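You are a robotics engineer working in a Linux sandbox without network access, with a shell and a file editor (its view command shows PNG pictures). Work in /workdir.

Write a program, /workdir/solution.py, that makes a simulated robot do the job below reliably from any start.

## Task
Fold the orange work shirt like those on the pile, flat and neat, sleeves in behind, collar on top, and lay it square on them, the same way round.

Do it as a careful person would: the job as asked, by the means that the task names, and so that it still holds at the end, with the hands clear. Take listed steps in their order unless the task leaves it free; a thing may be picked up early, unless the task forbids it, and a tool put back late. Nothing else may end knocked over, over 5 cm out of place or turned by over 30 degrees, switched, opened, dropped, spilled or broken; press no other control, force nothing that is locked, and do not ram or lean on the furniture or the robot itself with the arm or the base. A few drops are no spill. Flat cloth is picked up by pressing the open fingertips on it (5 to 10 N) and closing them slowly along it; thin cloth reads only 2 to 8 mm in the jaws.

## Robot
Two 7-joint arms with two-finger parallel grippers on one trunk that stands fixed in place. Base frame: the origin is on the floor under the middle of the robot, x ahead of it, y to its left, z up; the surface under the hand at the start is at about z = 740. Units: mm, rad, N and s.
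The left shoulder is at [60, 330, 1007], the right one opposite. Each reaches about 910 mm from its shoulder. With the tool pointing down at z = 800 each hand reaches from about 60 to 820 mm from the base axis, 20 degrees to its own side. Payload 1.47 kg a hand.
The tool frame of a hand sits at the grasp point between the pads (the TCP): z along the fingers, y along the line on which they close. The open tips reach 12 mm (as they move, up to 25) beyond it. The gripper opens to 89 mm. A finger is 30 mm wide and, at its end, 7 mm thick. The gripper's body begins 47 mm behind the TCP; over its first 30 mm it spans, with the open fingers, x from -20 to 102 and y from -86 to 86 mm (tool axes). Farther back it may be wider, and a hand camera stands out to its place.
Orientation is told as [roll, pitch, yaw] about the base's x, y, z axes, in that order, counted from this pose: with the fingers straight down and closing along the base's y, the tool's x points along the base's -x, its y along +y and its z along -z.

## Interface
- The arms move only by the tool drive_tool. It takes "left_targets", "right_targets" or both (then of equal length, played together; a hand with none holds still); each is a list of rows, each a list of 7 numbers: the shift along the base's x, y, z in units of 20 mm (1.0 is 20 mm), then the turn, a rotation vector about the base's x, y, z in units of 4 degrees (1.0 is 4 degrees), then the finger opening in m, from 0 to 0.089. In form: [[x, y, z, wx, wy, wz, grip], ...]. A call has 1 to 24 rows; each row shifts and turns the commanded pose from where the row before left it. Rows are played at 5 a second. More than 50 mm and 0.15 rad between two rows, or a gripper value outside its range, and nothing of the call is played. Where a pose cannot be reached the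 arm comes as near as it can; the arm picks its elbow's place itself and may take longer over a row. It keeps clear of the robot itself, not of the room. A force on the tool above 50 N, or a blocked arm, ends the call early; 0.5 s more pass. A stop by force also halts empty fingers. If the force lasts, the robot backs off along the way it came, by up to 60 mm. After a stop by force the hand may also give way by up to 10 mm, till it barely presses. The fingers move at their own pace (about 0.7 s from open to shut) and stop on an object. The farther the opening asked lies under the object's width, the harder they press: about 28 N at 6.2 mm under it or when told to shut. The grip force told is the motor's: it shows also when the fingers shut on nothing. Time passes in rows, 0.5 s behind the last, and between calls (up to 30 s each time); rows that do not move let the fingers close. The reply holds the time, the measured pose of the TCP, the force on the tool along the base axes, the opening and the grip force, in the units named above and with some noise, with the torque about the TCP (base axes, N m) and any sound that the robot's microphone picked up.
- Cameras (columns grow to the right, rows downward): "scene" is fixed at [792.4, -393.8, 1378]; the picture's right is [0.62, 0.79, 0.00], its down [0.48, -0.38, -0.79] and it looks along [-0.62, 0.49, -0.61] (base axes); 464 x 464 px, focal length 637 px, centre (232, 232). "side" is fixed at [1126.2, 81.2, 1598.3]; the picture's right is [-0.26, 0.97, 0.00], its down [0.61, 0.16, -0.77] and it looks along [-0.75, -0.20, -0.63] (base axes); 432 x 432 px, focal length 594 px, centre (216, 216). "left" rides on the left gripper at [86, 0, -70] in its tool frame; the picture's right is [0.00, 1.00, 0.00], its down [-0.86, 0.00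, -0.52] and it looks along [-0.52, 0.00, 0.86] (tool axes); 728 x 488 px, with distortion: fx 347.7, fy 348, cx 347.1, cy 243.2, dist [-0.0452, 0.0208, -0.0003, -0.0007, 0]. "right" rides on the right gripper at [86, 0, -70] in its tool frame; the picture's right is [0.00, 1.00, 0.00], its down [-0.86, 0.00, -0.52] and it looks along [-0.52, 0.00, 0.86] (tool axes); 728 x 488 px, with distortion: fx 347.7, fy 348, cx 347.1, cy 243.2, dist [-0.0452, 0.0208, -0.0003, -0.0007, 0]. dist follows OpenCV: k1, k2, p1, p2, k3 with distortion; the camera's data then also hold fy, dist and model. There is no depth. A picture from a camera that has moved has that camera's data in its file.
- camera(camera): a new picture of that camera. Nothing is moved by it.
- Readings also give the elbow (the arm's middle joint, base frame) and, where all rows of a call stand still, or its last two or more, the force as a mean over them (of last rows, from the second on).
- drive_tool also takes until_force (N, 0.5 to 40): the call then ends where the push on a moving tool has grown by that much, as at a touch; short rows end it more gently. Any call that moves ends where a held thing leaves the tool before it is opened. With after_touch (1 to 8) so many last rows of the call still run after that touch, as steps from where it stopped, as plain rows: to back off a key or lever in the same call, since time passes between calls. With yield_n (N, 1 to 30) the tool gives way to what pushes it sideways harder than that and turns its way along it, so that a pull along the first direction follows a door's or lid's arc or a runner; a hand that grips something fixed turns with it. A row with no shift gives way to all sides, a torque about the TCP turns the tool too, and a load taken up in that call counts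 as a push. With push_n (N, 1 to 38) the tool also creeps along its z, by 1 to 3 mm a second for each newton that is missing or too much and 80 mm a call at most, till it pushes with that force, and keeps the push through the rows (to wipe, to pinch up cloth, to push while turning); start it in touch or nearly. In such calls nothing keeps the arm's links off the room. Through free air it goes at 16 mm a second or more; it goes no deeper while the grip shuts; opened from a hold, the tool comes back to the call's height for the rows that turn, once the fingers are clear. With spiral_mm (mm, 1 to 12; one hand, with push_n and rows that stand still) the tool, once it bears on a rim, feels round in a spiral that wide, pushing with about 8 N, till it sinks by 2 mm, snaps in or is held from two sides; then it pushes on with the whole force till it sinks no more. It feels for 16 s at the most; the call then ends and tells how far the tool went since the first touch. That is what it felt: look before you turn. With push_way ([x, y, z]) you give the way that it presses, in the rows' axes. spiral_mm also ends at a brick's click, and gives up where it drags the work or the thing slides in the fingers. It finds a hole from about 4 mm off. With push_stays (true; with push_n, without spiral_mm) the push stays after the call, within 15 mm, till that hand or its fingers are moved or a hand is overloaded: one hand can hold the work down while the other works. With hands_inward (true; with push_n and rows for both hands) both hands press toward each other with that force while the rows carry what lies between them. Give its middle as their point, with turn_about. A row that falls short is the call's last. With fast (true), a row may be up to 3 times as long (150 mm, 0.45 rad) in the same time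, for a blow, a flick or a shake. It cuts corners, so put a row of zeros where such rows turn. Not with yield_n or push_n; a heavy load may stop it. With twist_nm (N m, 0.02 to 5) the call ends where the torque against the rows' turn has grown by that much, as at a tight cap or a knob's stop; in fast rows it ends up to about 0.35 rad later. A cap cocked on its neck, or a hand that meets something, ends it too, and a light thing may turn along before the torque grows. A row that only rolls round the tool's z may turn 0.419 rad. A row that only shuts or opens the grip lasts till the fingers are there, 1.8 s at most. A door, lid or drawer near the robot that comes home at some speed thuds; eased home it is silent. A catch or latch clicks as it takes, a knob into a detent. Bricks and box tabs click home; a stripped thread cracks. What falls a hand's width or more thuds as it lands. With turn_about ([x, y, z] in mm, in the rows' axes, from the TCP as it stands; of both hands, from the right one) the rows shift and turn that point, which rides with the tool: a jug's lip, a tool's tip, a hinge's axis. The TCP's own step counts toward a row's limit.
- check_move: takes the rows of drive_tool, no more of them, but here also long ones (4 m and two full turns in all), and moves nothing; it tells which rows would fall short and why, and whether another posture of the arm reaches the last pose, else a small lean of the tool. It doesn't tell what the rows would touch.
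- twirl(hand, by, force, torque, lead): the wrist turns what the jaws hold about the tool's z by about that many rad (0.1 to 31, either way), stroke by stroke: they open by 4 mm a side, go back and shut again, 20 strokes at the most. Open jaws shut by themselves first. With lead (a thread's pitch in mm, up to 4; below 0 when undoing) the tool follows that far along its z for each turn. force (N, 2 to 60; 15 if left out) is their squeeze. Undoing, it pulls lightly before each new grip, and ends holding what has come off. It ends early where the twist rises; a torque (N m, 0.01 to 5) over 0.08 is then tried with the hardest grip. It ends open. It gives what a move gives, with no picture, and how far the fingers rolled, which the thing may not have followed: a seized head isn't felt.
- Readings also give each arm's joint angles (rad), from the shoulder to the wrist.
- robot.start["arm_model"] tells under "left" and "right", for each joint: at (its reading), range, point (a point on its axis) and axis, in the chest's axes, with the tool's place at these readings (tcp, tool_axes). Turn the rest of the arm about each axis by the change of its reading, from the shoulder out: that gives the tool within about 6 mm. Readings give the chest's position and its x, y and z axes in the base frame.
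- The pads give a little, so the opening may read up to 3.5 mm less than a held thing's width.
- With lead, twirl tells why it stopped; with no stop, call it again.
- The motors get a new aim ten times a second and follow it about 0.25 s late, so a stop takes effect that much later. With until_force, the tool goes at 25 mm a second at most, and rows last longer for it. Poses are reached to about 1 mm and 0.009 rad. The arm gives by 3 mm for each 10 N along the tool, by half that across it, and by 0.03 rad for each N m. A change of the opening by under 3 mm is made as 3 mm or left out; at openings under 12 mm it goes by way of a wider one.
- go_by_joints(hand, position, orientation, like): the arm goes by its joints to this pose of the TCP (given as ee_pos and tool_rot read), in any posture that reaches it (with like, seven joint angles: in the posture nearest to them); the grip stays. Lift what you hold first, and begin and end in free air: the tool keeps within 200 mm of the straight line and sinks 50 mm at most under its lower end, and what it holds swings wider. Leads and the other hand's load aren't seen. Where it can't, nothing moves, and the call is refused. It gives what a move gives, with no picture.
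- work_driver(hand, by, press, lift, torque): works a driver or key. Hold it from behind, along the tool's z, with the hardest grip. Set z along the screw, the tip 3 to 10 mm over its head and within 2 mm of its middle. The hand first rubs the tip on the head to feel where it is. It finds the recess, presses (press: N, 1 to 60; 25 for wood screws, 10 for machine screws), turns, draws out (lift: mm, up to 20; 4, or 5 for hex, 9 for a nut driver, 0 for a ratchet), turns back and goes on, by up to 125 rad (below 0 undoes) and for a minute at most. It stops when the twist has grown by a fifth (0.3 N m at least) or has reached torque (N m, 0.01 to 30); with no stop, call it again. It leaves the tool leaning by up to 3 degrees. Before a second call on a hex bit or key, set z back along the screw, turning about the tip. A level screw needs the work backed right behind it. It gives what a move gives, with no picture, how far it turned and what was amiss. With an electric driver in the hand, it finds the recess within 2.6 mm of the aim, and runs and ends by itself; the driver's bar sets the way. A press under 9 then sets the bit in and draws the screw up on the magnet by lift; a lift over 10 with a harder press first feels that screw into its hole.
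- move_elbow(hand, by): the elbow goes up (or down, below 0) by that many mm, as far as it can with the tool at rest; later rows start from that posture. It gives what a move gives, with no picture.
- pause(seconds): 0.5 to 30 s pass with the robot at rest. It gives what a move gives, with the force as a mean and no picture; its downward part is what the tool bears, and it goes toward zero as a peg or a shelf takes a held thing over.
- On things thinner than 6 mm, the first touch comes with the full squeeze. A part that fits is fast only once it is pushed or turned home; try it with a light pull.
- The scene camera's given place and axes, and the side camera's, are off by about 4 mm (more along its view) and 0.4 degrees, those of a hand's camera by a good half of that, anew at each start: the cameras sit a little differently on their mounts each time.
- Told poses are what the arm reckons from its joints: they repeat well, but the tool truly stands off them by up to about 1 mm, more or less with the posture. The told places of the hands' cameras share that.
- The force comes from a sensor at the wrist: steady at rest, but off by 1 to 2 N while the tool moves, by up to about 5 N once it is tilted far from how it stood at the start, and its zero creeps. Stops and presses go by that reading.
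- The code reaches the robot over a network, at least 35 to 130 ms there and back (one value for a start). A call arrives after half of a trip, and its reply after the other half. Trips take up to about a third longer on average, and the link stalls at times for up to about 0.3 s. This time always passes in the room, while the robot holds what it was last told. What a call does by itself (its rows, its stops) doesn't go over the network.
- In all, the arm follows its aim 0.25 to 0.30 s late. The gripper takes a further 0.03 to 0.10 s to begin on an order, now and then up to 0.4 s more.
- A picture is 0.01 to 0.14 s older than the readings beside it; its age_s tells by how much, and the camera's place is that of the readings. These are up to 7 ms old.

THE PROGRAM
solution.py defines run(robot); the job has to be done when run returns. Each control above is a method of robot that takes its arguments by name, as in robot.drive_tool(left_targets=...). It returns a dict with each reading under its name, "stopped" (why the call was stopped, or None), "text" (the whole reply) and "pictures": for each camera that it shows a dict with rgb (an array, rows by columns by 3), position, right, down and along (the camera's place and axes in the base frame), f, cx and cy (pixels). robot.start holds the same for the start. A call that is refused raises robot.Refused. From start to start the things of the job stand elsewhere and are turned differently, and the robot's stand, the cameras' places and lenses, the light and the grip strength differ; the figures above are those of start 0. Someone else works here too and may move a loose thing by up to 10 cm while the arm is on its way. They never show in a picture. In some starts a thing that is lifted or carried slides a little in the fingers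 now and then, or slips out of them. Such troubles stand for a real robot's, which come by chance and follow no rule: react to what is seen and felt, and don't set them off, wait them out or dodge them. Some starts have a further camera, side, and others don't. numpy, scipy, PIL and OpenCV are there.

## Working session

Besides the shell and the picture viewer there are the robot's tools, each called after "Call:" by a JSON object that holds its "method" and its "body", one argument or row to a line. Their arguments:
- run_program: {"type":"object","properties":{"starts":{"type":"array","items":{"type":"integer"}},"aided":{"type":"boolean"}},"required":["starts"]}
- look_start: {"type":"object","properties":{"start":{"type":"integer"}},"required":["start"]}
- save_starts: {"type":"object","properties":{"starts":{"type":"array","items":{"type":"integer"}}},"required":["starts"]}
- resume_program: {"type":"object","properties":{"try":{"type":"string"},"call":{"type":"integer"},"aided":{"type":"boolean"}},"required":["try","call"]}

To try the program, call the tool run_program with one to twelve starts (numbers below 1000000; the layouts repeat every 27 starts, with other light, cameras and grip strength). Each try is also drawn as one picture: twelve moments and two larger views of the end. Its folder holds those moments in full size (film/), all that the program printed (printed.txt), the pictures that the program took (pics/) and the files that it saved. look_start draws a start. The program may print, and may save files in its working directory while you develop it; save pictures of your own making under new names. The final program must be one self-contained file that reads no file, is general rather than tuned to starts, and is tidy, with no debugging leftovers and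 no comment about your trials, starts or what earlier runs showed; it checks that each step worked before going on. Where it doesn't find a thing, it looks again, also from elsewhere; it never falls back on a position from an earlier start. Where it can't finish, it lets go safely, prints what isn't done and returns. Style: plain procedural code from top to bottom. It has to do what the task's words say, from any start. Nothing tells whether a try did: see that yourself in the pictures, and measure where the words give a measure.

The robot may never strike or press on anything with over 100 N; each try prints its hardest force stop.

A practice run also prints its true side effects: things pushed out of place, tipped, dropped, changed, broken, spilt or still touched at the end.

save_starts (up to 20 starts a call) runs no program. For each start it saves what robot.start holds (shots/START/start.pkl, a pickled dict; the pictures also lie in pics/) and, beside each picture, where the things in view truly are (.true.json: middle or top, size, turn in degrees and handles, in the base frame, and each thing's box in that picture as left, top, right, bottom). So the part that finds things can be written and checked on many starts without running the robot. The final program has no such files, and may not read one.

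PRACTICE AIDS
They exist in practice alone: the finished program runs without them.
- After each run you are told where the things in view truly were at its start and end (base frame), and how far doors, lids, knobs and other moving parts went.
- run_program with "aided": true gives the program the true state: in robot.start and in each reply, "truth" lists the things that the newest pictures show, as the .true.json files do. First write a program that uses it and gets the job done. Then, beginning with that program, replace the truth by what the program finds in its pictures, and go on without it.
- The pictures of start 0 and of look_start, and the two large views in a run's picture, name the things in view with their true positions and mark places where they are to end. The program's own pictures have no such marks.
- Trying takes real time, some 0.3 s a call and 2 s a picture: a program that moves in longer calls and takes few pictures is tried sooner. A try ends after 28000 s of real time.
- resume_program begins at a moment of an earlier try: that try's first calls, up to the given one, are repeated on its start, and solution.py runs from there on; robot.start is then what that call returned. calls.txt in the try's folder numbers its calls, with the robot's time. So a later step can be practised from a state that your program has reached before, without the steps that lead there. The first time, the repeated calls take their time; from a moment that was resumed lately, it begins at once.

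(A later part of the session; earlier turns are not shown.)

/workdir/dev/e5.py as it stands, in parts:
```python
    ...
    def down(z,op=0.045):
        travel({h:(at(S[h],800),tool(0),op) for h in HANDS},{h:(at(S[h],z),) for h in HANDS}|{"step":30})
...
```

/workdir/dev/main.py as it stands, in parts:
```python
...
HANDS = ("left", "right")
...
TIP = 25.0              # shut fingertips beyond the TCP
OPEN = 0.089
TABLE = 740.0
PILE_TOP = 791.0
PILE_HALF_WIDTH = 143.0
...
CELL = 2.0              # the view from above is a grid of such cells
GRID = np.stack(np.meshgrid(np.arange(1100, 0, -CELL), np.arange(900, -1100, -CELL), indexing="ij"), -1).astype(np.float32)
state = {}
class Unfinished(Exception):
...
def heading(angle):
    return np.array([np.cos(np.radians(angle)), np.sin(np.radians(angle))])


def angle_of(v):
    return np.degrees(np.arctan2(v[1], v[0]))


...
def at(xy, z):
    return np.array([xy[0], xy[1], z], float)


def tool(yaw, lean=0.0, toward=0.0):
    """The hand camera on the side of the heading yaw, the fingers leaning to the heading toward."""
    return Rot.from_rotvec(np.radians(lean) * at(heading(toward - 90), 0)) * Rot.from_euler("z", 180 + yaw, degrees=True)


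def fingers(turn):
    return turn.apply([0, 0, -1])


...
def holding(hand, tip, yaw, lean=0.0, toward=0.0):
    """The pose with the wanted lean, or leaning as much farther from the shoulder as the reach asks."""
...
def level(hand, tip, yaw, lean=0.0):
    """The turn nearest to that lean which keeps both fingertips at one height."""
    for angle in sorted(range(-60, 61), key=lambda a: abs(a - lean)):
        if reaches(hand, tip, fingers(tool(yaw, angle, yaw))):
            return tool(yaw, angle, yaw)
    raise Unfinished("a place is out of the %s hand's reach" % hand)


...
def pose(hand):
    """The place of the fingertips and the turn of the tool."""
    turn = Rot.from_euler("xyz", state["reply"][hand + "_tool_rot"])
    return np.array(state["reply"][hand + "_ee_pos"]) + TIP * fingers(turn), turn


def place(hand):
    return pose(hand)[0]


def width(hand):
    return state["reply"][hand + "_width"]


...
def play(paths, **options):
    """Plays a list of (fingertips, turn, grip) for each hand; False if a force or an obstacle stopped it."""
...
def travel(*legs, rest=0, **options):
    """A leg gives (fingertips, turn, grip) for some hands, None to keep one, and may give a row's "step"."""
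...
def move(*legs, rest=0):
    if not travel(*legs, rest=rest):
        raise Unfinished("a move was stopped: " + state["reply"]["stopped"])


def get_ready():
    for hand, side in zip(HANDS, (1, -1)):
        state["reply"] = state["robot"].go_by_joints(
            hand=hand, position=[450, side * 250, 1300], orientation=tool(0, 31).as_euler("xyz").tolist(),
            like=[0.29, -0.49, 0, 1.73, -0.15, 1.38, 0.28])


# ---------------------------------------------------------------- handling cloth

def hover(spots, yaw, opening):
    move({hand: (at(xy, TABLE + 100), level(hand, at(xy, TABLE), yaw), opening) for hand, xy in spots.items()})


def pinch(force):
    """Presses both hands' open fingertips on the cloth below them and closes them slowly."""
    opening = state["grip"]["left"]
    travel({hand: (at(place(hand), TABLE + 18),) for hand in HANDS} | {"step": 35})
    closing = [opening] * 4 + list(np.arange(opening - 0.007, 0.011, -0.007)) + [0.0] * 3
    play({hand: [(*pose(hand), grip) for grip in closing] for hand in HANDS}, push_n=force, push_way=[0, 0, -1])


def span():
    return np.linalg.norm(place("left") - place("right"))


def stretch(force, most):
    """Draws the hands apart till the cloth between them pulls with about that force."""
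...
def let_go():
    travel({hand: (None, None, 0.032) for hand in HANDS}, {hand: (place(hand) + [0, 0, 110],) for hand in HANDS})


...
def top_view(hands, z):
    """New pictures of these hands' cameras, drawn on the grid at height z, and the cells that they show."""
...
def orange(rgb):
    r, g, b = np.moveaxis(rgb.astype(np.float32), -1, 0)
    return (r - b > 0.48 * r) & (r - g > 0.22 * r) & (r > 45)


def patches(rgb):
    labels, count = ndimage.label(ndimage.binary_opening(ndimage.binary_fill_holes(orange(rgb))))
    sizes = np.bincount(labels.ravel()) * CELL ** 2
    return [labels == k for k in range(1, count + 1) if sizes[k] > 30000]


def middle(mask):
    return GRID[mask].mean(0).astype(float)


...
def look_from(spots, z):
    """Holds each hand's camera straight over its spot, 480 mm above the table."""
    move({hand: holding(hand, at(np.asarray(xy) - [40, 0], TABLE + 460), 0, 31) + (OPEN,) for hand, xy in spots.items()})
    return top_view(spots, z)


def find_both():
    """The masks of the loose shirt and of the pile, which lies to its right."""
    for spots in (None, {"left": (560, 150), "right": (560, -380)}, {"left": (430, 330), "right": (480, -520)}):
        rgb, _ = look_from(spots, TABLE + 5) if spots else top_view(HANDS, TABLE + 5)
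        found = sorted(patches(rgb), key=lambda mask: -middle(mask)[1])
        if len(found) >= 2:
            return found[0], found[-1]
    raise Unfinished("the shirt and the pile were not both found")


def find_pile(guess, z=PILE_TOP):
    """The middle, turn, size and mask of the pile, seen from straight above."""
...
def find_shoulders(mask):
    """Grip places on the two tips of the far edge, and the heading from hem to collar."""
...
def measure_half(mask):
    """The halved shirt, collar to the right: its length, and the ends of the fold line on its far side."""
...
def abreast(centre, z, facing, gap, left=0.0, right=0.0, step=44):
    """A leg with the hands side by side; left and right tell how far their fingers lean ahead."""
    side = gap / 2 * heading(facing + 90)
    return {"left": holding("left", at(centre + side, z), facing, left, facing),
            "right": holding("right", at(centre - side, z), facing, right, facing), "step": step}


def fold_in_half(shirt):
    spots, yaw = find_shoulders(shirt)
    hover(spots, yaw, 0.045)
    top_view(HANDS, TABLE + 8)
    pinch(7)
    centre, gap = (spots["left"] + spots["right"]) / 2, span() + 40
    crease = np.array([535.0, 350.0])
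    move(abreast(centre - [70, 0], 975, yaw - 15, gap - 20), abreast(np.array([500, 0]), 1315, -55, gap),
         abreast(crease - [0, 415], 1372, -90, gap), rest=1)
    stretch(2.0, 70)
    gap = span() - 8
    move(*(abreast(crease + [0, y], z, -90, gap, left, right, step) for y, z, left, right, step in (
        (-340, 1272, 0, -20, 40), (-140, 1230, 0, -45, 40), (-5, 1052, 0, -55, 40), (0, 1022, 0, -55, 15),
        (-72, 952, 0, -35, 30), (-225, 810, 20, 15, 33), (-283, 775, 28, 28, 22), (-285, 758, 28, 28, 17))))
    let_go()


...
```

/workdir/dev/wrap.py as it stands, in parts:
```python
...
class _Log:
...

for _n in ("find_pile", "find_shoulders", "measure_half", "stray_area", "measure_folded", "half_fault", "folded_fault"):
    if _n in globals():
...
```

View /tmp/s.png

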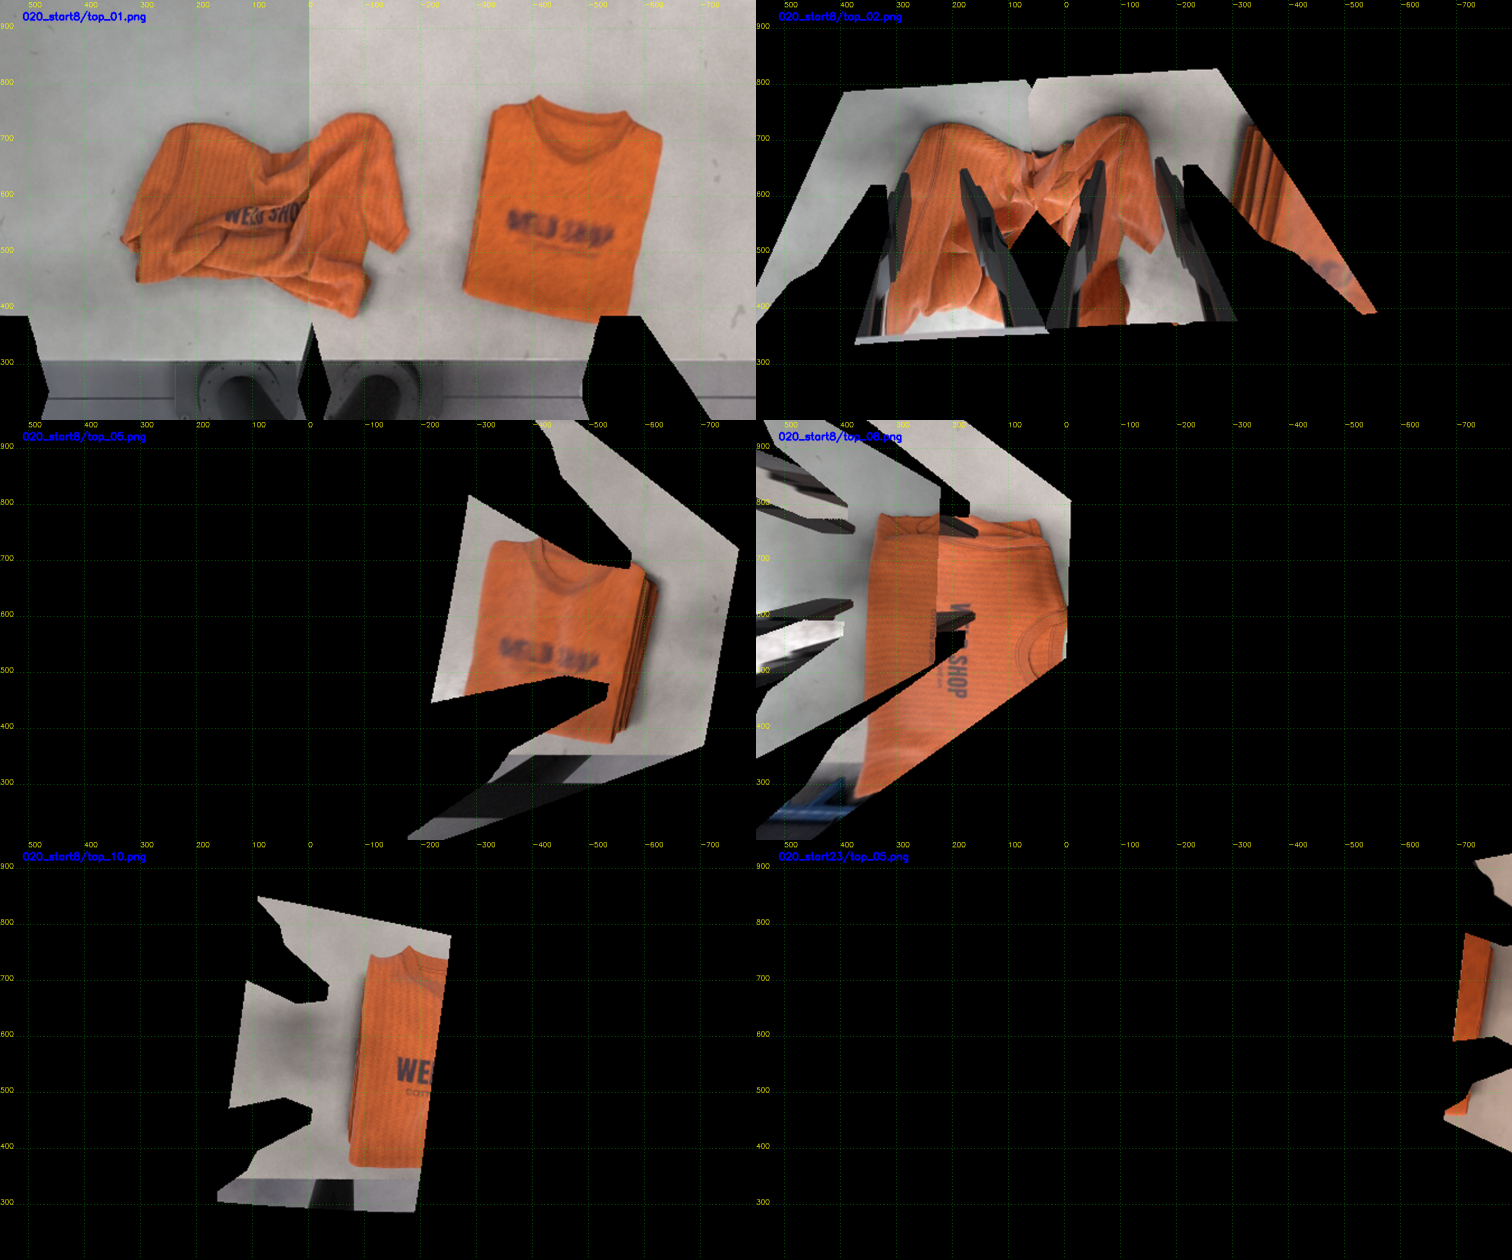

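```bash
cd /workdir && cp dev/main.py dev/main_020.py && python3 - <<'EOF'
s = open('dev/main.py').read()

def rep(old, new):
    global s
    assert s.count(old) == 1, (s.count(old), old)
    s = s.replace(old, new)

rep('''def get_ready():
    for hand, side in zip(HANDS, (1, -1)):
        state["reply"] = state["robot"].go_by_joints(
            hand=hand, position=[450, side * 250, 1300], orientation=tool(0, 31).as_euler("xyz").tolist(),
            like=[0.29, -0.49, 0, 1.73, -0.15, 1.38, 0.28])
''', '''def get_ready():
    """Raises both hands, their cameras ahead and looking straight down."""
    waiting = {"left": 250, "right": -250}
    for hand in HANDS * 2:
        if hand in waiting:
            try:
                state["reply"] = state["robot"].go_by_joints(
                    hand=hand, position=[450, waiting[hand], 1300], orientation=tool(0, 31).as_euler("xyz").tolist(),
                    like=[0.29, -0.49, 0, 1.73, -0.15, 1.38, 0.28])
            except state["robot"].Refused:
                continue
            if not state["reply"]["stopped"]:
                del waiting[hand]
    if waiting:
        raise Unfinished("the hands could not be raised")
''')

a, b = s.index("def hover("), s.index("def span(")
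s = s[:a] + '''def pinch(opening, force):
    """Presses both hands' open fingertips on the cloth below them and closes them slowly."""
    travel({hand: (at(place(hand), TABLE + 18), None, opening) for hand in HANDS} | {"step": 25})
    closing = [opening] * 4 + list(np.arange(opening - 0.007, 0.011, -0.007)) + [0.0] * 3
    play({hand: [(*pose(hand), grip) for grip in closing] for hand in HANDS}, push_n=force, push_way=[0, 0, -1])


def holds(least):
    return all(width(hand) >= least[hand] for hand in HANDS)


''' + s[b:]

rep('''def find_both():''', '''def mismatch(mask, spots, z, radius, slack):
    """The area around the hands' spots in which new pictures differ from the mask by more than the slack."""
    rgb, seen = top_view(spots, z)
    cloth = orange(rgb)
    inside, outside = (ndimage.distance_transform_edt(side) * CELL for side in (mask, ~mask))
    near = np.any([np.linalg.norm(GRID - xy, axis=-1) < radius for xy in spots.values()], axis=0)
    wrong = seen & near & np.where(cloth, outside > slack, (inside > 10) & (inside < 45))
    return ndimage.binary_opening(wrong).sum() * CELL ** 2


def find_both():''')

rep('''    for spots in (None, {"left": (560, 150), "right": (560, -380)}, {"left": (430, 330), "right": (480, -520)}):
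        rgb, _ = look_from(spots, TABLE + 5) if spots else top_view(HANDS, TABLE + 5)
        found = sorted(patches(rgb), key=lambda mask: -middle(mask)[1])
''', '''    for spots in ({"left": (520, 200), "right": (520, -260)}, {"left": (600, 80), "right": (600, -420)},
                  {"left": (430, 330), "right": (480, -520)}):
        found = sorted(patches(look_from(spots, TABLE + 5)[0]), key=lambda mask: -middle(mask)[1])
''')

a = s.index("def fold_in_half(")
s = s[:a] + '''def take_hold(mask, spots, yaw, opening, force, least):
    """Pinches the cloth at the two spots and lifts it a little; False, with empty hands, if that fails."""
    move({hand: (at(xy, TABLE + 100), level(hand, at(xy, TABLE), yaw), OPEN) for hand, xy in spots.items()})
    if mismatch(mask, spots, TABLE + 10, 110, 20) > 1500:
        return False
    pinch(opening, force)
    pinched = {hand: (place(hand) + [0, 0, 8],) for hand in HANDS}
    move({hand: (place(hand) + [-20, 0, 80],) for hand in HANDS}, rest=1)
    if holds(least):
        return True
    move(pinched | {"step": 25})
    let_go()
    return False


def take_by_shoulders():
    for force in (7, 8, 9, 10, 10):
        shirt, _ = find_both()
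        spots, yaw = find_shoulders(shirt)
        if take_hold(shirt, spots, yaw, 0.045, force, {"left": 1.5, "right": 1.5}):
            return yaw
    raise Unfinished("the shirt could not be taken by its shoulders")


def lay_in_half(yaw, length):
    centre, gap = (place("left") + place("right"))[:2] / 2, span() + 40
    crease = np.array([540.0, 350.0])
    move(abreast(centre - [50, 0], 975, yaw - 15, gap - 20), abreast(np.array([500, 0]), 1315, -55, gap),
         abreast(crease - [0, 415], 1372, -90, gap), rest=1)
    stretch(2.0, 70)
    gap, turning = span() - 8, TABLE + length - 86
    move(*(abreast(crease + [0, y], z, -90, gap, left, right, step) for y, z, left, right, step in (
        (-340, 1272, 0, -20, 40), (-140, 1230, 0, -45, 40), (-5, turning + 30, 0, -55, 40), (0, turning, 0, -55, 15),
        (-72, turning - 70, 0, -35, 30), (141 - length, 810, 20, 15, 33), (85 - length, 775, 28, 28, 22),
        (83 - length, 758, 28, 28, 17))))
    let_go()


def find_half():
    for spots in ({"left": (600, 310), "right": (600, 20)}, {"left": (520, 400), "right": (520, -40)}):
        found = [mask for mask in patches(look_from(spots, TABLE + 12)[0]) if middle(mask)[1] > 0]
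        if found:
            return max(found, key=np.sum)
    raise Unfinished("the halved shirt was not found")


def slide_pile(centre, turn, mask, goal, goal_turn):
    """Pushes the pile sideways with the right hand's open fingertips; False if it no longer lies where it was seen."""
    way = goal - centre
    way[0] = np.clip(way[0], -0.45 * abs(way[1]), 0.45 * abs(way[1]))
    side = np.sign(way[1])
    mean = (turn + goal_turn) / 2
    slant = way @ heading(mean) / abs(way @ heading(mean + 90))
    steering = side * 180 ** 2 * np.radians(goal_turn - turn) / np.linalg.norm(way)
    offset = np.clip(steering - PILE_HALF_WIDTH * slant, -115, 115)

    def pushing(share, gap, rise=0.0, step=25):
        angle = turn + share * (goal_turn - turn)
        out = -side * heading(angle + 90)
        touch = at(centre + share * way + offset * heading(angle) + (PILE_HALF_WIDTH + gap) * out, TABLE + 11 + rise)
        hand = level("right", touch + at(20 * out, 0), angle - 90, 45 if side < 0 else 0)
        upright = -fingers(hand)[2]
        end = touch + 15 * at(upright * out, np.sqrt(max(0, 1 - upright ** 2)))
        return {"right": (end + (TIP - 13) * fingers(hand), hand, OPEN), "step": step}

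    move(pushing(0, 35, 170, 44))
    if mismatch(mask, {"right": centre}, PILE_TOP, 235, 35) > 2500:
        return False
    move(pushing(0, 35, 95, 40))
    if not travel(pushing(0, 35), until_force=8):
        move(pushing(0, 35, 170, 44))
        return False
    travel(*(pushing(share, 0) for share in np.linspace(0, 1, 5)))
    off = place("right") - at(25 * side * heading(goal_turn + 90), -8)
    move({"right": (off,)}, {"right": (off + [0, 0, 170],)})
    return True


def fetch_pile(guess):
    """Slides the pile next to the shirt, noting its place, and tells how it lies there."""
    for _ in range(5):
        centre, turn, size, mask = find_pile(guess)
        if centre[1] > -255:
            return centre, turn, size, mask
        goal = np.array([np.clip(centre[0], 510, 560), -225])
        guess = centre
        if slide_pile(centre, turn, mask, goal, np.clip(turn, -12, -3)):
            state.setdefault("home", (centre, turn))
            guess = goal
        state["pile"] = guess
    raise Unfinished("the pile could not be slid within reach of both hands")


def return_pile(z):
    """Slides the pile back to its place, and tells whether it lies there."""
    home, home_turn = state["home"]
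    for _ in range(4):
        centre, turn, _, mask = find_pile(state["pile"], z)
        if abs(centre[1] - home[1]) < 25:
            break
        state["pile"] = home if slide_pile(centre, turn, mask, home, home_turn) else centre
    return np.linalg.norm(centre - home) < 45 and abs(turn - home_turn) < 25


def take_by_side():
    for force in (7, 9, 10, 10):
        half = find_half()
        spots, far, near, shoulder = measure_half(half)
        yaw = angle_of(spots["right"] - spots["left"])
        if take_hold(half, spots, yaw, 0.06, force, {"left": 2.0, "right": 5.0}):
            return yaw, far[0]
    raise Unfinished("the halved shirt could not be taken by its side")


def lay_on_pile(yaw, length, centre, turn):
    between, gap = (place("left") + place("right"))[:2] / 2, span() + 3
    ahead, across = heading(turn), heading(turn + 90)

    def lifted(xy, z, angle):
        return {hand: holding(hand, at(xy + side * gap / 2 * heading(angle), z), angle) for hand, side in zip(HANDS, (-1, 1))}

    def over_pile(left, z, forward, lean, step):
        near = centre + (27 - length / 2 + forward) * ahead + left * across
        return {"left": holding("left", at(near, z), turn, lean, turn - 90),
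                "right": holding("right", at(near + gap * ahead, z), turn), "step": step}

    move(lifted(between - [110, 30], 1105, yaw + 20), lifted(np.array([520, 110]), 1270, turn - 30),
         over_pile(275, 1292, 20, 10, 44), rest=1)
    stretch(2.5, 20)
    top_view(["right"], PILE_TOP)
    gap = span() - 2
    move(*(over_pile(*leg) for leg in (
        (170, 1237, 30, 25, 44), (30, 1148, 30, 40, 44), (-60, 1078, 30, 52, 40), (-150, 1042, 30, 60, 33),
        (-208, 1055, 25, 66, 22), (-150, 1072, 15, 60, 30), (-75, 1018, 8, 50, 32), (80, 840, 0, 25, 35), (122, 815, 0, 15, 22))))
    let_go()
    move({"left": holding("left", np.array([450.0, 300.0, 1200.0]), 0, 31)})


def do_job():
    get_ready()
    _, pile = find_both()
    centre, _, size, _ = find_pile(middle(pile) + [0, 25])
    lay_in_half(take_by_shoulders(), size[0])
    measure_half(find_half())
    centre, turn, _, _ = fetch_pile(centre)
    lay_on_pile(*take_by_side(), centre, turn)
    if not return_pile(PILE_TOP + 20):
        raise Unfinished("the pile is not back in its place")


def run(robot):
    state.update(robot=robot, reply=robot.start, grip={hand: OPEN for hand in HANDS})
    try:
        do_job()
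    except Unfinished as reason:
        print("Not done:", reason)
'''
open('dev/main.py', 'w').write(s)
w = open('dev/wrap.py').read()
w = w.replace('"stray_area"', '"mismatch"')
open('dev/wrap.py', 'w').write(w)
EOF
cat > dev/t_push.py <<'EOF'


def run(robot):
    robot = _Log(robot)
    state.update(robot=robot, reply=robot.start, grip={hand: OPEN for hand in HANDS})
    get_ready()
    shirt, pile = find_both()
    centre, turn, size, mask = find_pile(middle(pile) + [0, 25])
    home, ht = centre, turn
    goal = centre + [0, -150]
    print(slide_pile(centre, turn, mask, np.array([centre[0], -640.0]) if centre[1] > -520 else centre + [-40, 150], turn))
    centre, turn, size, mask = find_pile(centre + [0, -100 if centre[1] > -520 else 100])
    print(slide_pile(centre, turn, mask, home, ht))
    find_pile(home)
EOF
cat dev/main.py dev/wrap.py dev/t_push.py > solution.py
```

```text
(no output)
```

Call:
{"method": "run_program", "body": {
  "starts": [8,23],
  "aided": true
}}

```text
start 8: the program ran to its end; ended at 48 s after 23 calls; force stops 1, the hardest at 50 N; side effects: none; picture: runs/021_start8/film.png
truly, at the start (base frame, mm): orange work shirt middle [544.0, 87.0, 759.0], its own corners (two of the hem, then the upper outer ends) [[520.0, 336.0, 742.0], [418.0, -99.0, 745.0], [590.0, -106.0, 741.0], [607.0, 277.0, 741.0]], the middle of its top edge [644.0, 43.0, 742.0], 37% lying open; folded orange work shirt middle [570.0, -438.0, 789.0], turned -101.0 degrees; folded orange work shirt middle [582.0, -439.0, 769.0], turned -100.0 degrees; folded orange work shirt middle [575.0, -441.0, 749.0], turned -103.0 degrees
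truly, at the end (base frame, mm): orange work shirt middle [544.0, 87.0, 759.0], its own corners (two of the hem, then the upper outer ends) [[520.0, 336.0, 742.0], [418.0, -99.0, 745.0], [590.0, -106.0, 741.0], [607.0, 277.0, 741.0]], the middle of its top edge [644.0, 43.0, 742.0], 37% lying open; folded orange work shirt middle [573.0, -445.0, 789.0], turned -99.0 degrees
#1 g0 t=4.1/5 l[450, 250, 1300] F[0.1, 1.1, 0.3] w88.8 r[440, -142, 1045] F[-0.1, 0.1, 0.0] w88.8 
#2 g0 t=7.9/9 l[450, 250, 1300] F[-0.2, 1.2, 0.2] w88.8 r[450, -250, 1301] F[-0.7, 1.1, -2.6] w88.8 
#3 d3 t=9.1/11 l[468, 201, 1221] F[-0.3, 0.9, 0.2] w88.8 r[467, -260, 1221] F[-0.9, 0.7, -2.9] w88.8 
   truth own [[520, 336, 742], [418, -99, 745], [590, -106, 741], [607, 277, 741]] neck [644.0, 43.0, 742.0] top 806.0 corners [[719, 239, 743], [449, 303, 786], [383, -87, 770], [720, -136, 743]]
   view 1 745.0
#6 d4 t=11.0/16 r[526, -427, 1222] F[-0.4, 1.0, -3.0] w88.8 
   truth pile [570.0, -438.0, 789.0] -11.0
   view 2 791.0
   find_pile -> [[572, -441], -9.9, [354, 283], 'mask']
#8 d14 t=14.8/20 r[582, -242, 940] F[-1.2, 0.5, -1.1] w88.8 
   view 3 791.0
   mismatch -> 0.0
#10 d2 t=15.9/23 r[581, -242, 867] F[-0.9, 1.1, -1.0] w88.8 
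#11 d4 t=20.3/26 r[581, -243, 770] F[-1.4, 0.3, -1.4] w88.8 
#12 d10 t=23.0/32 r[578, -454, 778] F[-0.6, -1.0, 1.0] w89.2 STOP stopped in row 10 (right hand): the force on the tool passed its limit at 50 N (the readin
#13 d5 t=25.4/35 r[584, -428, 954] F[-1.4, 0.6, -1.2] w88.8 
True
#14 d14 t=29.5/39 r[519, -542, 1222] F[-0.4, 0.9, -2.9] w88.8 
   truth pile [566.0, -615.0, 789.0] -13.0
   view 4 791.0
   find_pile -> [[571, -609], -13.5, [356, 298], 'mask']
#16 d15 t=33.4/45 r[565, -804, 937] F[-0.2, -0.1, -0.5] w88.8 
   view 5 791.0
   mismatch -> 212.0
#18 d2 t=34.7/48 r[566, -806, 859] F[0.0, -0.1, -0.2] w88.8 
#19 d4 t=39.1/52 r[566, -806, 764] F[-0.2, 0.4, 0.1] w88.8 
#20 d10 t=41.7/58 r[585, -608, 770] F[-0.4, -5.4, 8.0] w90.0 
#21 d5 t=44.0/61 r[580, -629, 942] F[0.1, 0.0, 0.4] w88.8 
True
#22 d14 t=48.2/64 r[520, -441, 1222] F[-0.6, 0.7, -2.7] w88.8 
   truth pile [573.0, -445.0, 789.0] -9.0
   view 6 791.0
   find_pile -> [[574, -451], -8.1, [355, 280], 'mask']

start 23: the program crashed; ended at 16 s after 10 calls; force stops 0; side effects: none; picture: runs/021_start23/film.png
truly, at the start (base frame, mm): orange work shirt middle [508.0, -93.0, 759.0], its own corners (two of the hem, then the upper outer ends) [[370.0, 116.0, 742.0], [483.0, -316.0, 745.0], [639.0, -243.0, 741.0], [475.0, 105.0, 741.0]], the middle of its top edge [617.0, -85.0, 742.0], 37% lying open; folded orange work shirt middle [650.0, -602.0, 789.0], turned -97.0 degrees
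truly, at the end (base frame, mm): orange work shirt middle [508.0, -93.0, 759.0], its own corners (two of the hem, then the upper outer ends) [[370.0, 116.0, 742.0], [483.0, -316.0, 745.0], [639.0, -243.0, 741.0], [475.0, 105.0, 741.0]], the middle of its top edge [617.0, -85.0, 742.0], 37% lying open; folded orange work shirt middle [650.0, -602.0, 789.0], turned -97.0 degrees; folded orange work shirt middle [662.0, -604.0, 769.0], turned -96.0 degrees; folded orange work shirt middle [655.0, -609.0, 749.0], turned -99.0 degrees
#1 g0 t=3.8/3 l[450, 250, 1300] F[0.6, -0.2, -0.2] w88.8 r[420, -330, 1051] F[0.2, 0.1, 0.1] w88.8 
#2 g0 t=7.3/5 l[450, 250, 1300] F[0.4, -0.3, -0.1] w88.8 r[450, -250, 1300] F[0.1, 0.0, -0.3] w88.8 
#3 d3 t=8.5/7 l[466, 200, 1222] F[-0.3, -0.4, 0.5] w88.8 r[467, -260, 1222] F[-0.1, 0.0, -0.2] w88.8 
   truth own [[370, 116, 742], [483, -316, 745], [639, -243, 741], [475, 105, 741]] neck [617.0, -85.0, 742.0] top 806.0 corners [[768, -208, 743], [592, 123, 743], [323, 54, 786], [447, -322, 770]]
   view 1 745.0
#6 d9 t=11.2/12 r[601, -598, 1221] F[-0.1, 0.2, 0.3] w88.8 
   truth pile [650.0, -602.0, 789.0] -7.0
   view 2 791.0
   find_pile -> [[650, -602], -6.5, [355, 283], 'mask']
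#8 d14 t=15.0/17 r[686, -783, 940] F[1.0, -0.8, -0.2] w88.8 
   view 3 791.0
   mismatch -> 0.0
#10 d2 t=16.2/20 r[686, -787, 866] F[0.3, 0.2, 0.6] w88.8 
Traceback (most recent call last):
  File "solution.py", line 593, in run
    print(slide_pile(centre, turn, mask, np.array([centre[0], -640.0]) if centre[1] > -520 else centre + [-40, 150], turn))
          ~~~~~~~~~~^^^^^^^^^^^^^^^^^^^^^^^^^^^^^^^^^^^^^^^^^^^^^^^^^^^^^^^^^^^^^^^^^^^^^^^^^^^^^^^^^^^^^^^^^^^^^^^^^^^^^^
  File "solution.py", line 423, in slide_pile
    if not travel(pushing(0, 35), until_force=8):
                  ~~~~~~~^^^^^^^
  File "solution.py", line 414, in pushing
    hand = level("right", touch + at(20 * out, 0), angle - 90, 45 if side < 0 else 0)
  File "solution.py", line 87, in level
    raise Unfinished("a place is out of the %s hand's reach" % hand)
<run_path>.Unfinished: a place is out of the right hand's reach
```

```bash
cd /workdir && cat > dev/t_push.py <<'EOF'


def push(centre, turn, side, yaw_off, lean, low, dist=150):
    out = -side * heading(turn + 90)
    def pushing(d, rise=0.0, step=25):
        touch = at(centre + (PILE_HALF_WIDTH - d) * out, TABLE + low + rise)
        hand = tool(turn + yaw_off, lean, turn + 90 * side)
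        upright = -fingers(hand)[2]
        end = touch + 15 * at(upright * out, np.sqrt(max(0, 1 - upright ** 2)))
        return {"right": (end + (TIP - 13) * fingers(hand), hand, OPEN), "step": step}
    print("=== side", side, "yaw", yaw_off, "lean", lean, "low", low)
    move(pushing(-35, 170, 44))
    move(pushing(-35))
    for d in range(0, dist + 1, 25):
        ok = travel(pushing(d))
        print("      want", (pushing(d)["right"][0] - place("right")).round(1), np.degrees((pose("right")[1] * pushing(d)["right"][1].inv()).as_rotvec()).round(1), state["reply"]["right_wrist_torque"])
        if not ok or abs(state["reply"]["right_force"][2]) > 15:
            break
    move({"right": (place("right") + at(25 * out, 8),)})
    move({"right": (place("right") + [0, 0, 170],)})


def run(robot):
    robot = _Log(robot)
    state.update(robot=robot, reply=robot.start, grip={hand: OPEN for hand in HANDS})
    get_ready()
    shirt, pile = find_both()
    centre = middle(pile) + [0, 25]
    for side, yaw, lean, low in ((-1, 90, 20, 4), (1, -90, 0, 4), (-1, -90, 45, 8), (1, -90, 0, 11), (-1, 90, 10, 4)):
        centre, turn, size, mask = find_pile(centre)
        push(centre, turn, side, yaw, lean, low)
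        centre = centre + [0, side * 150]
EOF
cat dev/main.py dev/wrap.py dev/t_push.py > solution.py
```

```text
(no output)
```

Call:
{"method": "run_program", "body": {
  "starts": [8],
  "aided": true
}}

```text
start 8: the program ran to its end; ended at 98 s after 70 calls; force stops 0; side effects: wear pile was pushed out of place; picture: runs/022_start8/film.png
truly, at the start (base frame, mm): orange work shirt middle [544.0, 87.0, 759.0], its own corners (two of the hem, then the upper outer ends) [[520.0, 336.0, 742.0], [418.0, -99.0, 745.0], [590.0, -106.0, 741.0], [607.0, 277.0, 741.0]], the middle of its top edge [644.0, 43.0, 742.0], 37% lying open; folded orange work shirt middle [570.0, -438.0, 789.0], turned -101.0 degrees; folded orange work shirt middle [582.0, -439.0, 769.0], turned -100.0 degrees; folded orange work shirt middle [575.0, -441.0, 749.0], turned -103.0 degrees
truly, at the end (base frame, mm): orange work shirt middle [544.0, 87.0, 759.0], its own corners (two of the hem, then the upper outer ends) [[520.0, 336.0, 742.0], [418.0, -99.0, 745.0], [590.0, -106.0, 741.0], [607.0, 277.0, 741.0]], the middle of its top edge [644.0, 43.0, 742.0], 37% lying open; folded orange work shirt middle [566.0, -587.0, 789.0], turned -101.0 degrees; folded orange work shirt middle [577.0, -595.0, 769.0], turned -100.0 degrees; folded orange work shirt middle [573.0, -595.0, 749.0], turned -101.0 degrees
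5, 284], 'mask']
=== side 1 yaw -90 lean 0 low 11
#47 d15 t=69.0/101 r[521, -776, 933] F[-0.2, 0.1, -0.2] w88.8 
#48 d7 t=71.0/103 r[521, -776, 765] F[-0.1, -0.7, 0.4] w88.8 
#49 d2 t=71.9/104 r[528, -742, 764] F[-0.1, 0.0, 0.2] w88.8 
      want [0.2 0.5 0.3] [-0.2 -0.1 -0.1] [0.0, 0.0, 0.0]
#50 d2 t=73.0/107 r[534, -716, 764] F[0.0, 0.0, 0.2] w88.8 
      want [ 0.1 -1.2  0.3] [ 0.5  0.3 -0. ] [0.0, 0.0, -0.01]
#51 d1 t=74.0/108 r[539, -694, 764] F[-0.1, -0.2, 0.0] w88.8 
      want [-0.1  1.1 -0. ] [-0.3 -0.1 -0.1] [0.01, 0.02, 0.0]
#52 d2 t=75.0/110 r[545, -669, 765] F[-0.6, -2.2, 2.1] w88.8 
      want [-0.4  0.4 -0.8] [ 0.2 -0.  -0. ] [0.02, -0.01, -0.02]
#53 d2 t=75.9/113 r[549, -643, 764] F[-0.5, -2.2, 2.0] w88.8 
      want [ 0.3 -0.7 -0.1] [ 0.3 -0.1 -0. ] [-0.02, -0.06, -0.07]
#54 d1 t=76.7/115 r[554, -619, 762] F[0.0, -0.3, 0.0] w88.8 
      want [ 0.7 -0.6  2. ] [-0.1  0.2  0.2] [0.02, 0.0, 0.01]
#55 d1 t=77.5/117 r[561, -596, 766] F[0.1, -1.6, 0.8] w88.8 
      want [-0.8  1.  -1.5] [-0.4 -0.   0.2] [-0.03, -0.02, 0.01]
#56 d1 t=78.4/118 r[556, -620, 773] F[-0.2, -0.1, -0.2] w88.8 
#57 d4 t=79.8/119 r[556, -620, 943] F[-0.2, 0.2, -0.1] w88.8 
#58 d15 t=83.4/121 r[508, -437, 1222] F[-0.7, 0.5, -2.7] w88.8 
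   truth pile [591.0, -440.0, 789.0] -11.0
   view 6 791.0
   find_pile -> [[591, -444], -10.4, [353, 279], 'mask']
=== side -1 yaw 90 lean 10 low 4
#60 d12 t=86.6/126 r[627, -252, 928] F[-0.8, 0.0, -0.5] w88.8 
#61 d7 t=88.6/127 r[626, -252, 759] F[-0.1, 0.1, 0.1] w88.8 
#62 d2 t=89.5/129 r[620, -286, 760] F[-0.3, 0.1, 0.0] w88.8 
      want [ 0.1 -1.1 -1. ] [ 0.2 -0.1  0.1] [-0.02, -0.04, 0.01]
#63 d2 t=90.5/131 r[616, -311, 760] F[1.1, 1.8, 1.5] w88.8 
      want [-0.4 -0.1 -0.4] [-0.2  0.1 -0.3] [0.05, 0.04, 0.01]
#64 d2 t=91.5/133 r[611, -337, 759] F[0.2, 2.2, 1.6] w88.8 
      want [0.  0.7 0.1] [-0.2  0.1  0.1] [0.0, 0.01, -0.02]
#65 d1 t=92.3/134 r[606, -361, 758] F[0.7, 1.4, 0.6] w88.8 
      want [0.5 0.2 1.1] [ 0.3 -0.1  0.1] [-0.02, 0.03, -0.07]
#66 d1 t=93.2/136 r[602, -385, 760] F[-0.5, 0.6, -0.7] w88.8 
      want [ 0.  -0.  -0.5] [-0.1 -0.1  0. ] [0.0, 0.0, 0.01]
#67 d2 t=94.2/138 r[598, -409, 760] F[0.0, 2.0, 1.3] w88.8 
      want [-0.6 -0.7 -0.7] [-0.  -0.2 -0.1] [-0.03, -0.02, 0.0]
#68 d2 t=95.1/141 r[594, -435, 759] F[0.7, 1.8, 1.9] w88.8 
      want [-0.2  0.6  0.3] [0.1 0.1 0.1] [0.01, -0.06, 0.02]
#69 d1 t=96.1/142 r[597, -410, 767] F[-0.1, -0.1, 0.0] w88.8 
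#70 d4 t=97.6/144 r[598, -410, 937] F[0.0, 0.6, 0.1] w88.8
```

```bash
cd /workdir && grep -v "view\|truth own" runs/022_start8/printed.txt | cut -c1-170
```

```text
#1 g0 t=4.1/5 l[450, 250, 1300] F[0.1, 1.1, 0.3] w88.8 r[440, -142, 1045] F[-0.1, 0.1, 0.0] w88.8 
#2 g0 t=7.9/9 l[450, 250, 1300] F[-0.2, 1.2, 0.2] w88.8 r[450, -250, 1301] F[-0.7, 1.1, -2.6] w88.8 
#3 d3 t=9.1/11 l[467, 201, 1222] F[-0.3, 0.9, 0.4] w88.8 r[467, -260, 1221] F[-1.1, 0.7, -2.8] w88.8 
#6 d4 t=10.8/16 r[526, -427, 1221] F[-0.3, 1.1, -3.0] w88.8 
   truth pile [570.0, -438.0, 789.0] -11.0
   find_pile -> [[572, -442], -9.9, [354, 283], 'mask']
=== side -1 yaw 90 lean 20 low 4
#8 d13 t=14.2/21 r[606, -248, 932] F[-0.6, -0.6, -0.4] w88.8 
#9 d7 t=16.3/23 r[605, -248, 760] F[-0.8, -0.1, -0.9] w88.8 
#10 d2 t=17.2/24 r[599, -282, 761] F[-0.8, 1.2, -0.9] w88.8 
      want [ 0.6 -0.6  0.5] [-0.  -0.3  0. ] [-0.05, -0.08, 0.05]
#11 d2 t=18.2/26 r[596, -307, 764] F[0.3, 2.4, 2.0] w89.2 
      want [-0.7 -0.1 -2.4] [ 0.2  0.2 -0.3] [-0.05, 0.11, -0.03]
#12 d2 t=19.2/29 r[591, -331, 763] F[-0.9, 4.0, 4.3] w90.0 
      want [ 0.1 -1.  -1.4] [-0.1  0.1 -0.1] [-0.06, 0.16, -0.09]
#13 d2 t=20.2/32 r[588, -354, 763] F[-0.8, 5.4, 7.8] w90.0 
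      want [-1.6 -2.1 -1.7] [ 0.  -0.   0.1] [-0.09, 0.25, -0.15]
#14 d2 t=21.1/35 r[584, -380, 764] F[0.1, 6.7, 10.5] w90.0 
      want [-1.5 -0.9 -2.4] [-0.2 -0.5  0.3] [-0.16, 0.1, -0.05]
#15 d2 t=22.2/37 r[580, -404, 764] F[1.3, 8.2, 14.4] w90.4 
      want [-2.3 -1.8 -2.6] [ 0.2 -0.1  0.2] [-0.21, 0.11, -0.04]
#16 d2 t=23.1/40 r[576, -429, 764] F[1.3, 9.8, 18.4] w90.8 
      want [-1.9 -1.  -2.6] [-0.3 -0.1  0.1] [-0.21, 0.17, -0.06]
#17 d1 t=24.1/41 r[572, -412, 760] F[-0.4, 0.0, -0.4] w88.8 
#18 d4 t=25.4/43 r[572, -412, 930] F[-0.5, -0.3, -1.0] w88.8 
#19 d13 t=28.6/45 r[520, -591, 1222] F[-0.4, 1.1, -2.8] w88.8 
   truth pile [549.0, -588.0, 789.0] -11.0
   find_pile -> [[552, -591], -10.9, [355, 281], 'mask']
=== side 1 yaw -90 lean 0 low 4
#21 d14 t=32.2/51 r[514, -780, 927] F[-0.2, 0.0, 0.0] w88.8 
#22 d7 t=34.2/53 r[516, -781, 757] F[0.2, -0.3, 0.3] w88.8 
#23 d2 t=35.2/53 r[521, -746, 756] F[0.1, -0.2, -0.2] w88.8 
      want [ 0.8 -0.7  0.5] [-0.1  0.1  0.1] [0.02, 0.02, -0.01]
#24 d1 t=36.7/56 r[528, -722, 758] F[-1.0, -1.4, 0.3] w88.8 
      want [-0.8 -0.3 -0.8] [ 0.4 -0.1  0.1] [0.03, -0.01, 0.02]
#25 d1 t=37.6/58 r[532, -697, 756] F[0.1, -0.2, 0.1] w88.8 
      want [ 0.  -0.3  0.6] [ 0.   0.1 -0.3] [0.03, 0.01, -0.02]
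#26 d1 t=38.4/60 r[536, -674, 757] F[-0.4, -1.8, -0.2] w88.8 
      want [ 0.   1.  -0.1] [-0.1  0.   0.1] [0.02, -0.03, 0.08]
#27 d2 t=39.4/62 r[541, -648, 758] F[-0.8, -2.2, 1.2] w88.8 
      want [-0.  -0.4 -0.5] [-0.1 -0.2  0.2] [0.03, -0.05, -0.01]
#28 d1 t=40.2/64 r[546, -623, 757] F[0.0, -1.7, 0.3] w88.8 
      want [ 0.2 -0.6  0.4] [-0.1 -0.1 -0.4] [-0.01, 0.0, 0.07]
#29 d1 t=40.9/66 r[550, -599, 757] F[-0.3, -1.3, 0.3] w88.8 
      want [0.5 0.1 0.3] [0.1 0.5 0.2] [0.0, -0.01, 0.07]
#30 d1 t=41.9/67 r[546, -624, 764] F[0.0, -0.2, 0.2] w88.8 
#31 d4 t=43.2/68 r[546, -624, 935] F[0.0, 0.1, -0.2] w88.8 
#32 d14 t=47.4/71 r[500, -442, 1221] F[-0.4, 0.5, -2.6] w88.8 
   truth pile [577.0, -443.0, 789.0] -9.0
   find_pile -> [[578, -447], -7.9, [355, 279], 'mask']
=== side -1 yaw -90 lean 45 low 8
#34 d14 t=50.9/75 r[606, -251, 938] F[-0.8, 0.7, -1.0] w88.8 
#35 d7 t=52.9/77 r[606, -252, 768] F[-1.0, 0.9, -1.1] w88.8 
#36 d2 t=53.9/78 r[600, -286, 768] F[-1.6, 1.8, -0.4] w88.8 
      want [ 0.5 -0.4  0.2] [ 0.  -0.2  0.1] [-0.28, -0.16, 0.16]
#37 d2 t=54.8/80 r[597, -311, 768] F[-0.6, 2.1, -1.6] w88.8 
      want [ 0.6  0.3 -0.1] [ 0.  -0.1  0.1] [-0.3, -0.11, 0.15]
#38 d1 t=55.6/82 r[594, -336, 768] F[-1.7, 1.6, -0.2] w88.8 
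      want [-0.   0.4  0.1] [-0.1  0.   0. ] [-0.18, -0.05, 0.05]
#39 d1 t=56.4/84 r[592, -358, 770] F[-0.3, 4.0, 2.9] w89.2 
      want [-1.9 -2.8 -2.2] [ 0.1 -0.   0. ] [-0.24, 0.05, 0.04]
#40 d2 t=57.4/87 r[588, -383, 770] F[-1.3, 6.6, 8.5] w90.0 
      want [-0.8 -2.3 -2.3] [0.2 0.2 0.1] [-0.23, 0.18, 0.03]
#41 d2 t=58.5/89 r[585, -409, 771] F[0.1, 7.0, 10.8] w89.6 
      want [-1.6 -0.9 -2.7] [ 0.2 -0.   0. ] [-0.13, 0.18, 0.25]
#42 d2 t=59.5/91 r[582, -432, 771] F[0.0, 10.0, 16.3] w89.2 
      want [-2.1 -2.6 -3. ] [-0.3 -0.4  0. ] [-0.17, 0.1, 0.07]
#43 d1 t=60.3/93 r[580, -416, 769] F[-1.0, 0.2, -1.6] w88.8 
#44 d4 t=61.6/94 r[579, -416, 938] F[-1.1, 0.6, -1.6] w88.8 
#45 d14 t=65.2/97 r[526, -597, 1221] F[-0.6, 1.0, -2.4] w88.8 
   truth pile [558.0, -587.0, 789.0] -12.0
   find_pile -> [[562, -587], -12.1, [355, 284], 'mask']
=== side 1 yaw -90 lean 0 low 11
#47 d15 t=69.0/101 r[521, -776, 933] F[-0.2, 0.1, -0.2] w88.8 
#48 d7 t=71.0/103 r[521, -776, 765] F[-0.1, -0.7, 0.4] w88.8 
#49 d2 t=71.9/104 r[528, -742, 764] F[-0.1, 0.0, 0.2] w88.8 
      want [0.2 0.5 0.3] [-0.2 -0.1 -0.1] [0.0, 0.0, 0.0]
#50 d2 t=73.0/107 r[534, -716, 764] F[0.0, 0.0, 0.2] w88.8 
      want [ 0.1 -1.2  0.3] [ 0.5  0.3 -0. ] [0.0, 0.0, -0.01]
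#51 d1 t=74.0/108 r[539, -694, 764] F[-0.1, -0.2, 0.0] w88.8 
      want [-0.1  1.1 -0. ] [-0.3 -0.1 -0.1] [0.01, 0.02, 0.0]
#52 d2 t=75.0/110 r[545, -669, 765] F[-0.6, -2.2, 2.1] w88.8 
      want [-0.4  0.4 -0.8] [ 0.2 -0.  -0. ] [0.02, -0.01, -0.02]
#53 d2 t=75.9/113 r[549, -643, 764] F[-0.5, -2.2, 2.0] w88.8 
      want [ 0.3 -0.7 -0.1] [ 0.3 -0.1 -0. ] [-0.02, -0.06, -0.07]
#54 d1 t=76.7/115 r[554, -619, 762] F[0.0, -0.3, 0.0] w88.8 
      want [ 0.7 -0.6  2. ] [-0.1  0.2  0.2] [0.02, 0.0, 0.01]
#55 d1 t=77.5/117 r[561, -596, 766] F[0.1, -1.6, 0.8] w88.8 
      want [-0.8  1.  -1.5] [-0.4 -0.   0.2] [-0.03, -0.02, 0.01]
#56 d1 t=78.4/118 r[556, -620, 773] F[-0.2, -0.1, -0.2] w88.8 
#57 d4 t=79.8/119 r[556, -620, 943] F[-0.2, 0.2, -0.1] w88.8 
#58 d15 t=83.4/121 r[508, -437, 1222] F[-0.7, 0.5, -2.7] w88.8 
   truth pile [591.0, -440.0, 789.0] -11.0
   find_pile -> [[591, -444], -10.4, [353, 279], 'mask']
=== side -1 yaw 90 lean 10 low 4
#60 d12 t=86.6/126 r[627, -252, 928] F[-0.8, 0.0, -0.5] w88.8 
#61 d7 t=88.6/127 r[626, -252, 759] F[-0.1, 0.1, 0.1] w88.8 
#62 d2 t=89.5/129 r[620, -286, 760] F[-0.3, 0.1, 0.0] w88.8 
      want [ 0.1 -1.1 -1. ] [ 0.2 -0.1  0.1] [-0.02, -0.04, 0.01]
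#63 d2 t=90.5/131 r[616, -311, 760] F[1.1, 1.8, 1.5] w88.8 
      want [-0.4 -0.1 -0.4] [-0.2  0.1 -0.3] [0.05, 0.04, 0.01]
#64 d2 t=91.5/133 r[611, -337, 759] F[0.2, 2.2, 1.6] w88.8 
      want [0.  0.7 0.1] [-0.2  0.1  0.1] [0.0, 0.01, -0.02]
#65 d1 t=92.3/134 r[606, -361, 758] F[0.7, 1.4, 0.6] w88.8 
      want [0.5 0.2 1.1] [ 0.3 -0.1  0.1] [-0.02, 0.03, -0.07]
#66 d1 t=93.2/136 r[602, -385, 760] F[-0.5, 0.6, -0.7] w88.8 
      want [ 0.  -0.  -0.5] [-0.1 -0.1  0. ] [0.0, 0.0, 0.01]
#67 d2 t=94.2/138 r[598, -409, 760] F[0.0, 2.0, 1.3] w88.8 
      want [-0.6 -0.7 -0.7] [-0.  -0.2 -0.1] [-0.03, -0.02, 0.0]
#68 d2 t=95.1/141 r[594, -435, 759] F[0.7, 1.8, 1.9] w88.8 
      want [-0.2  0.6  0.3] [0.1 0.1 0.1] [0.01, -0.06, 0.02]
#69 d1 t=96.1/142 r[597, -410, 767] F[-0.1, -0.1, 0.0] w88.8 
#70 d4 t=97.6/144 r[598, -410, 937] F[0.0, 0.6, 0.1] w88.8 
```

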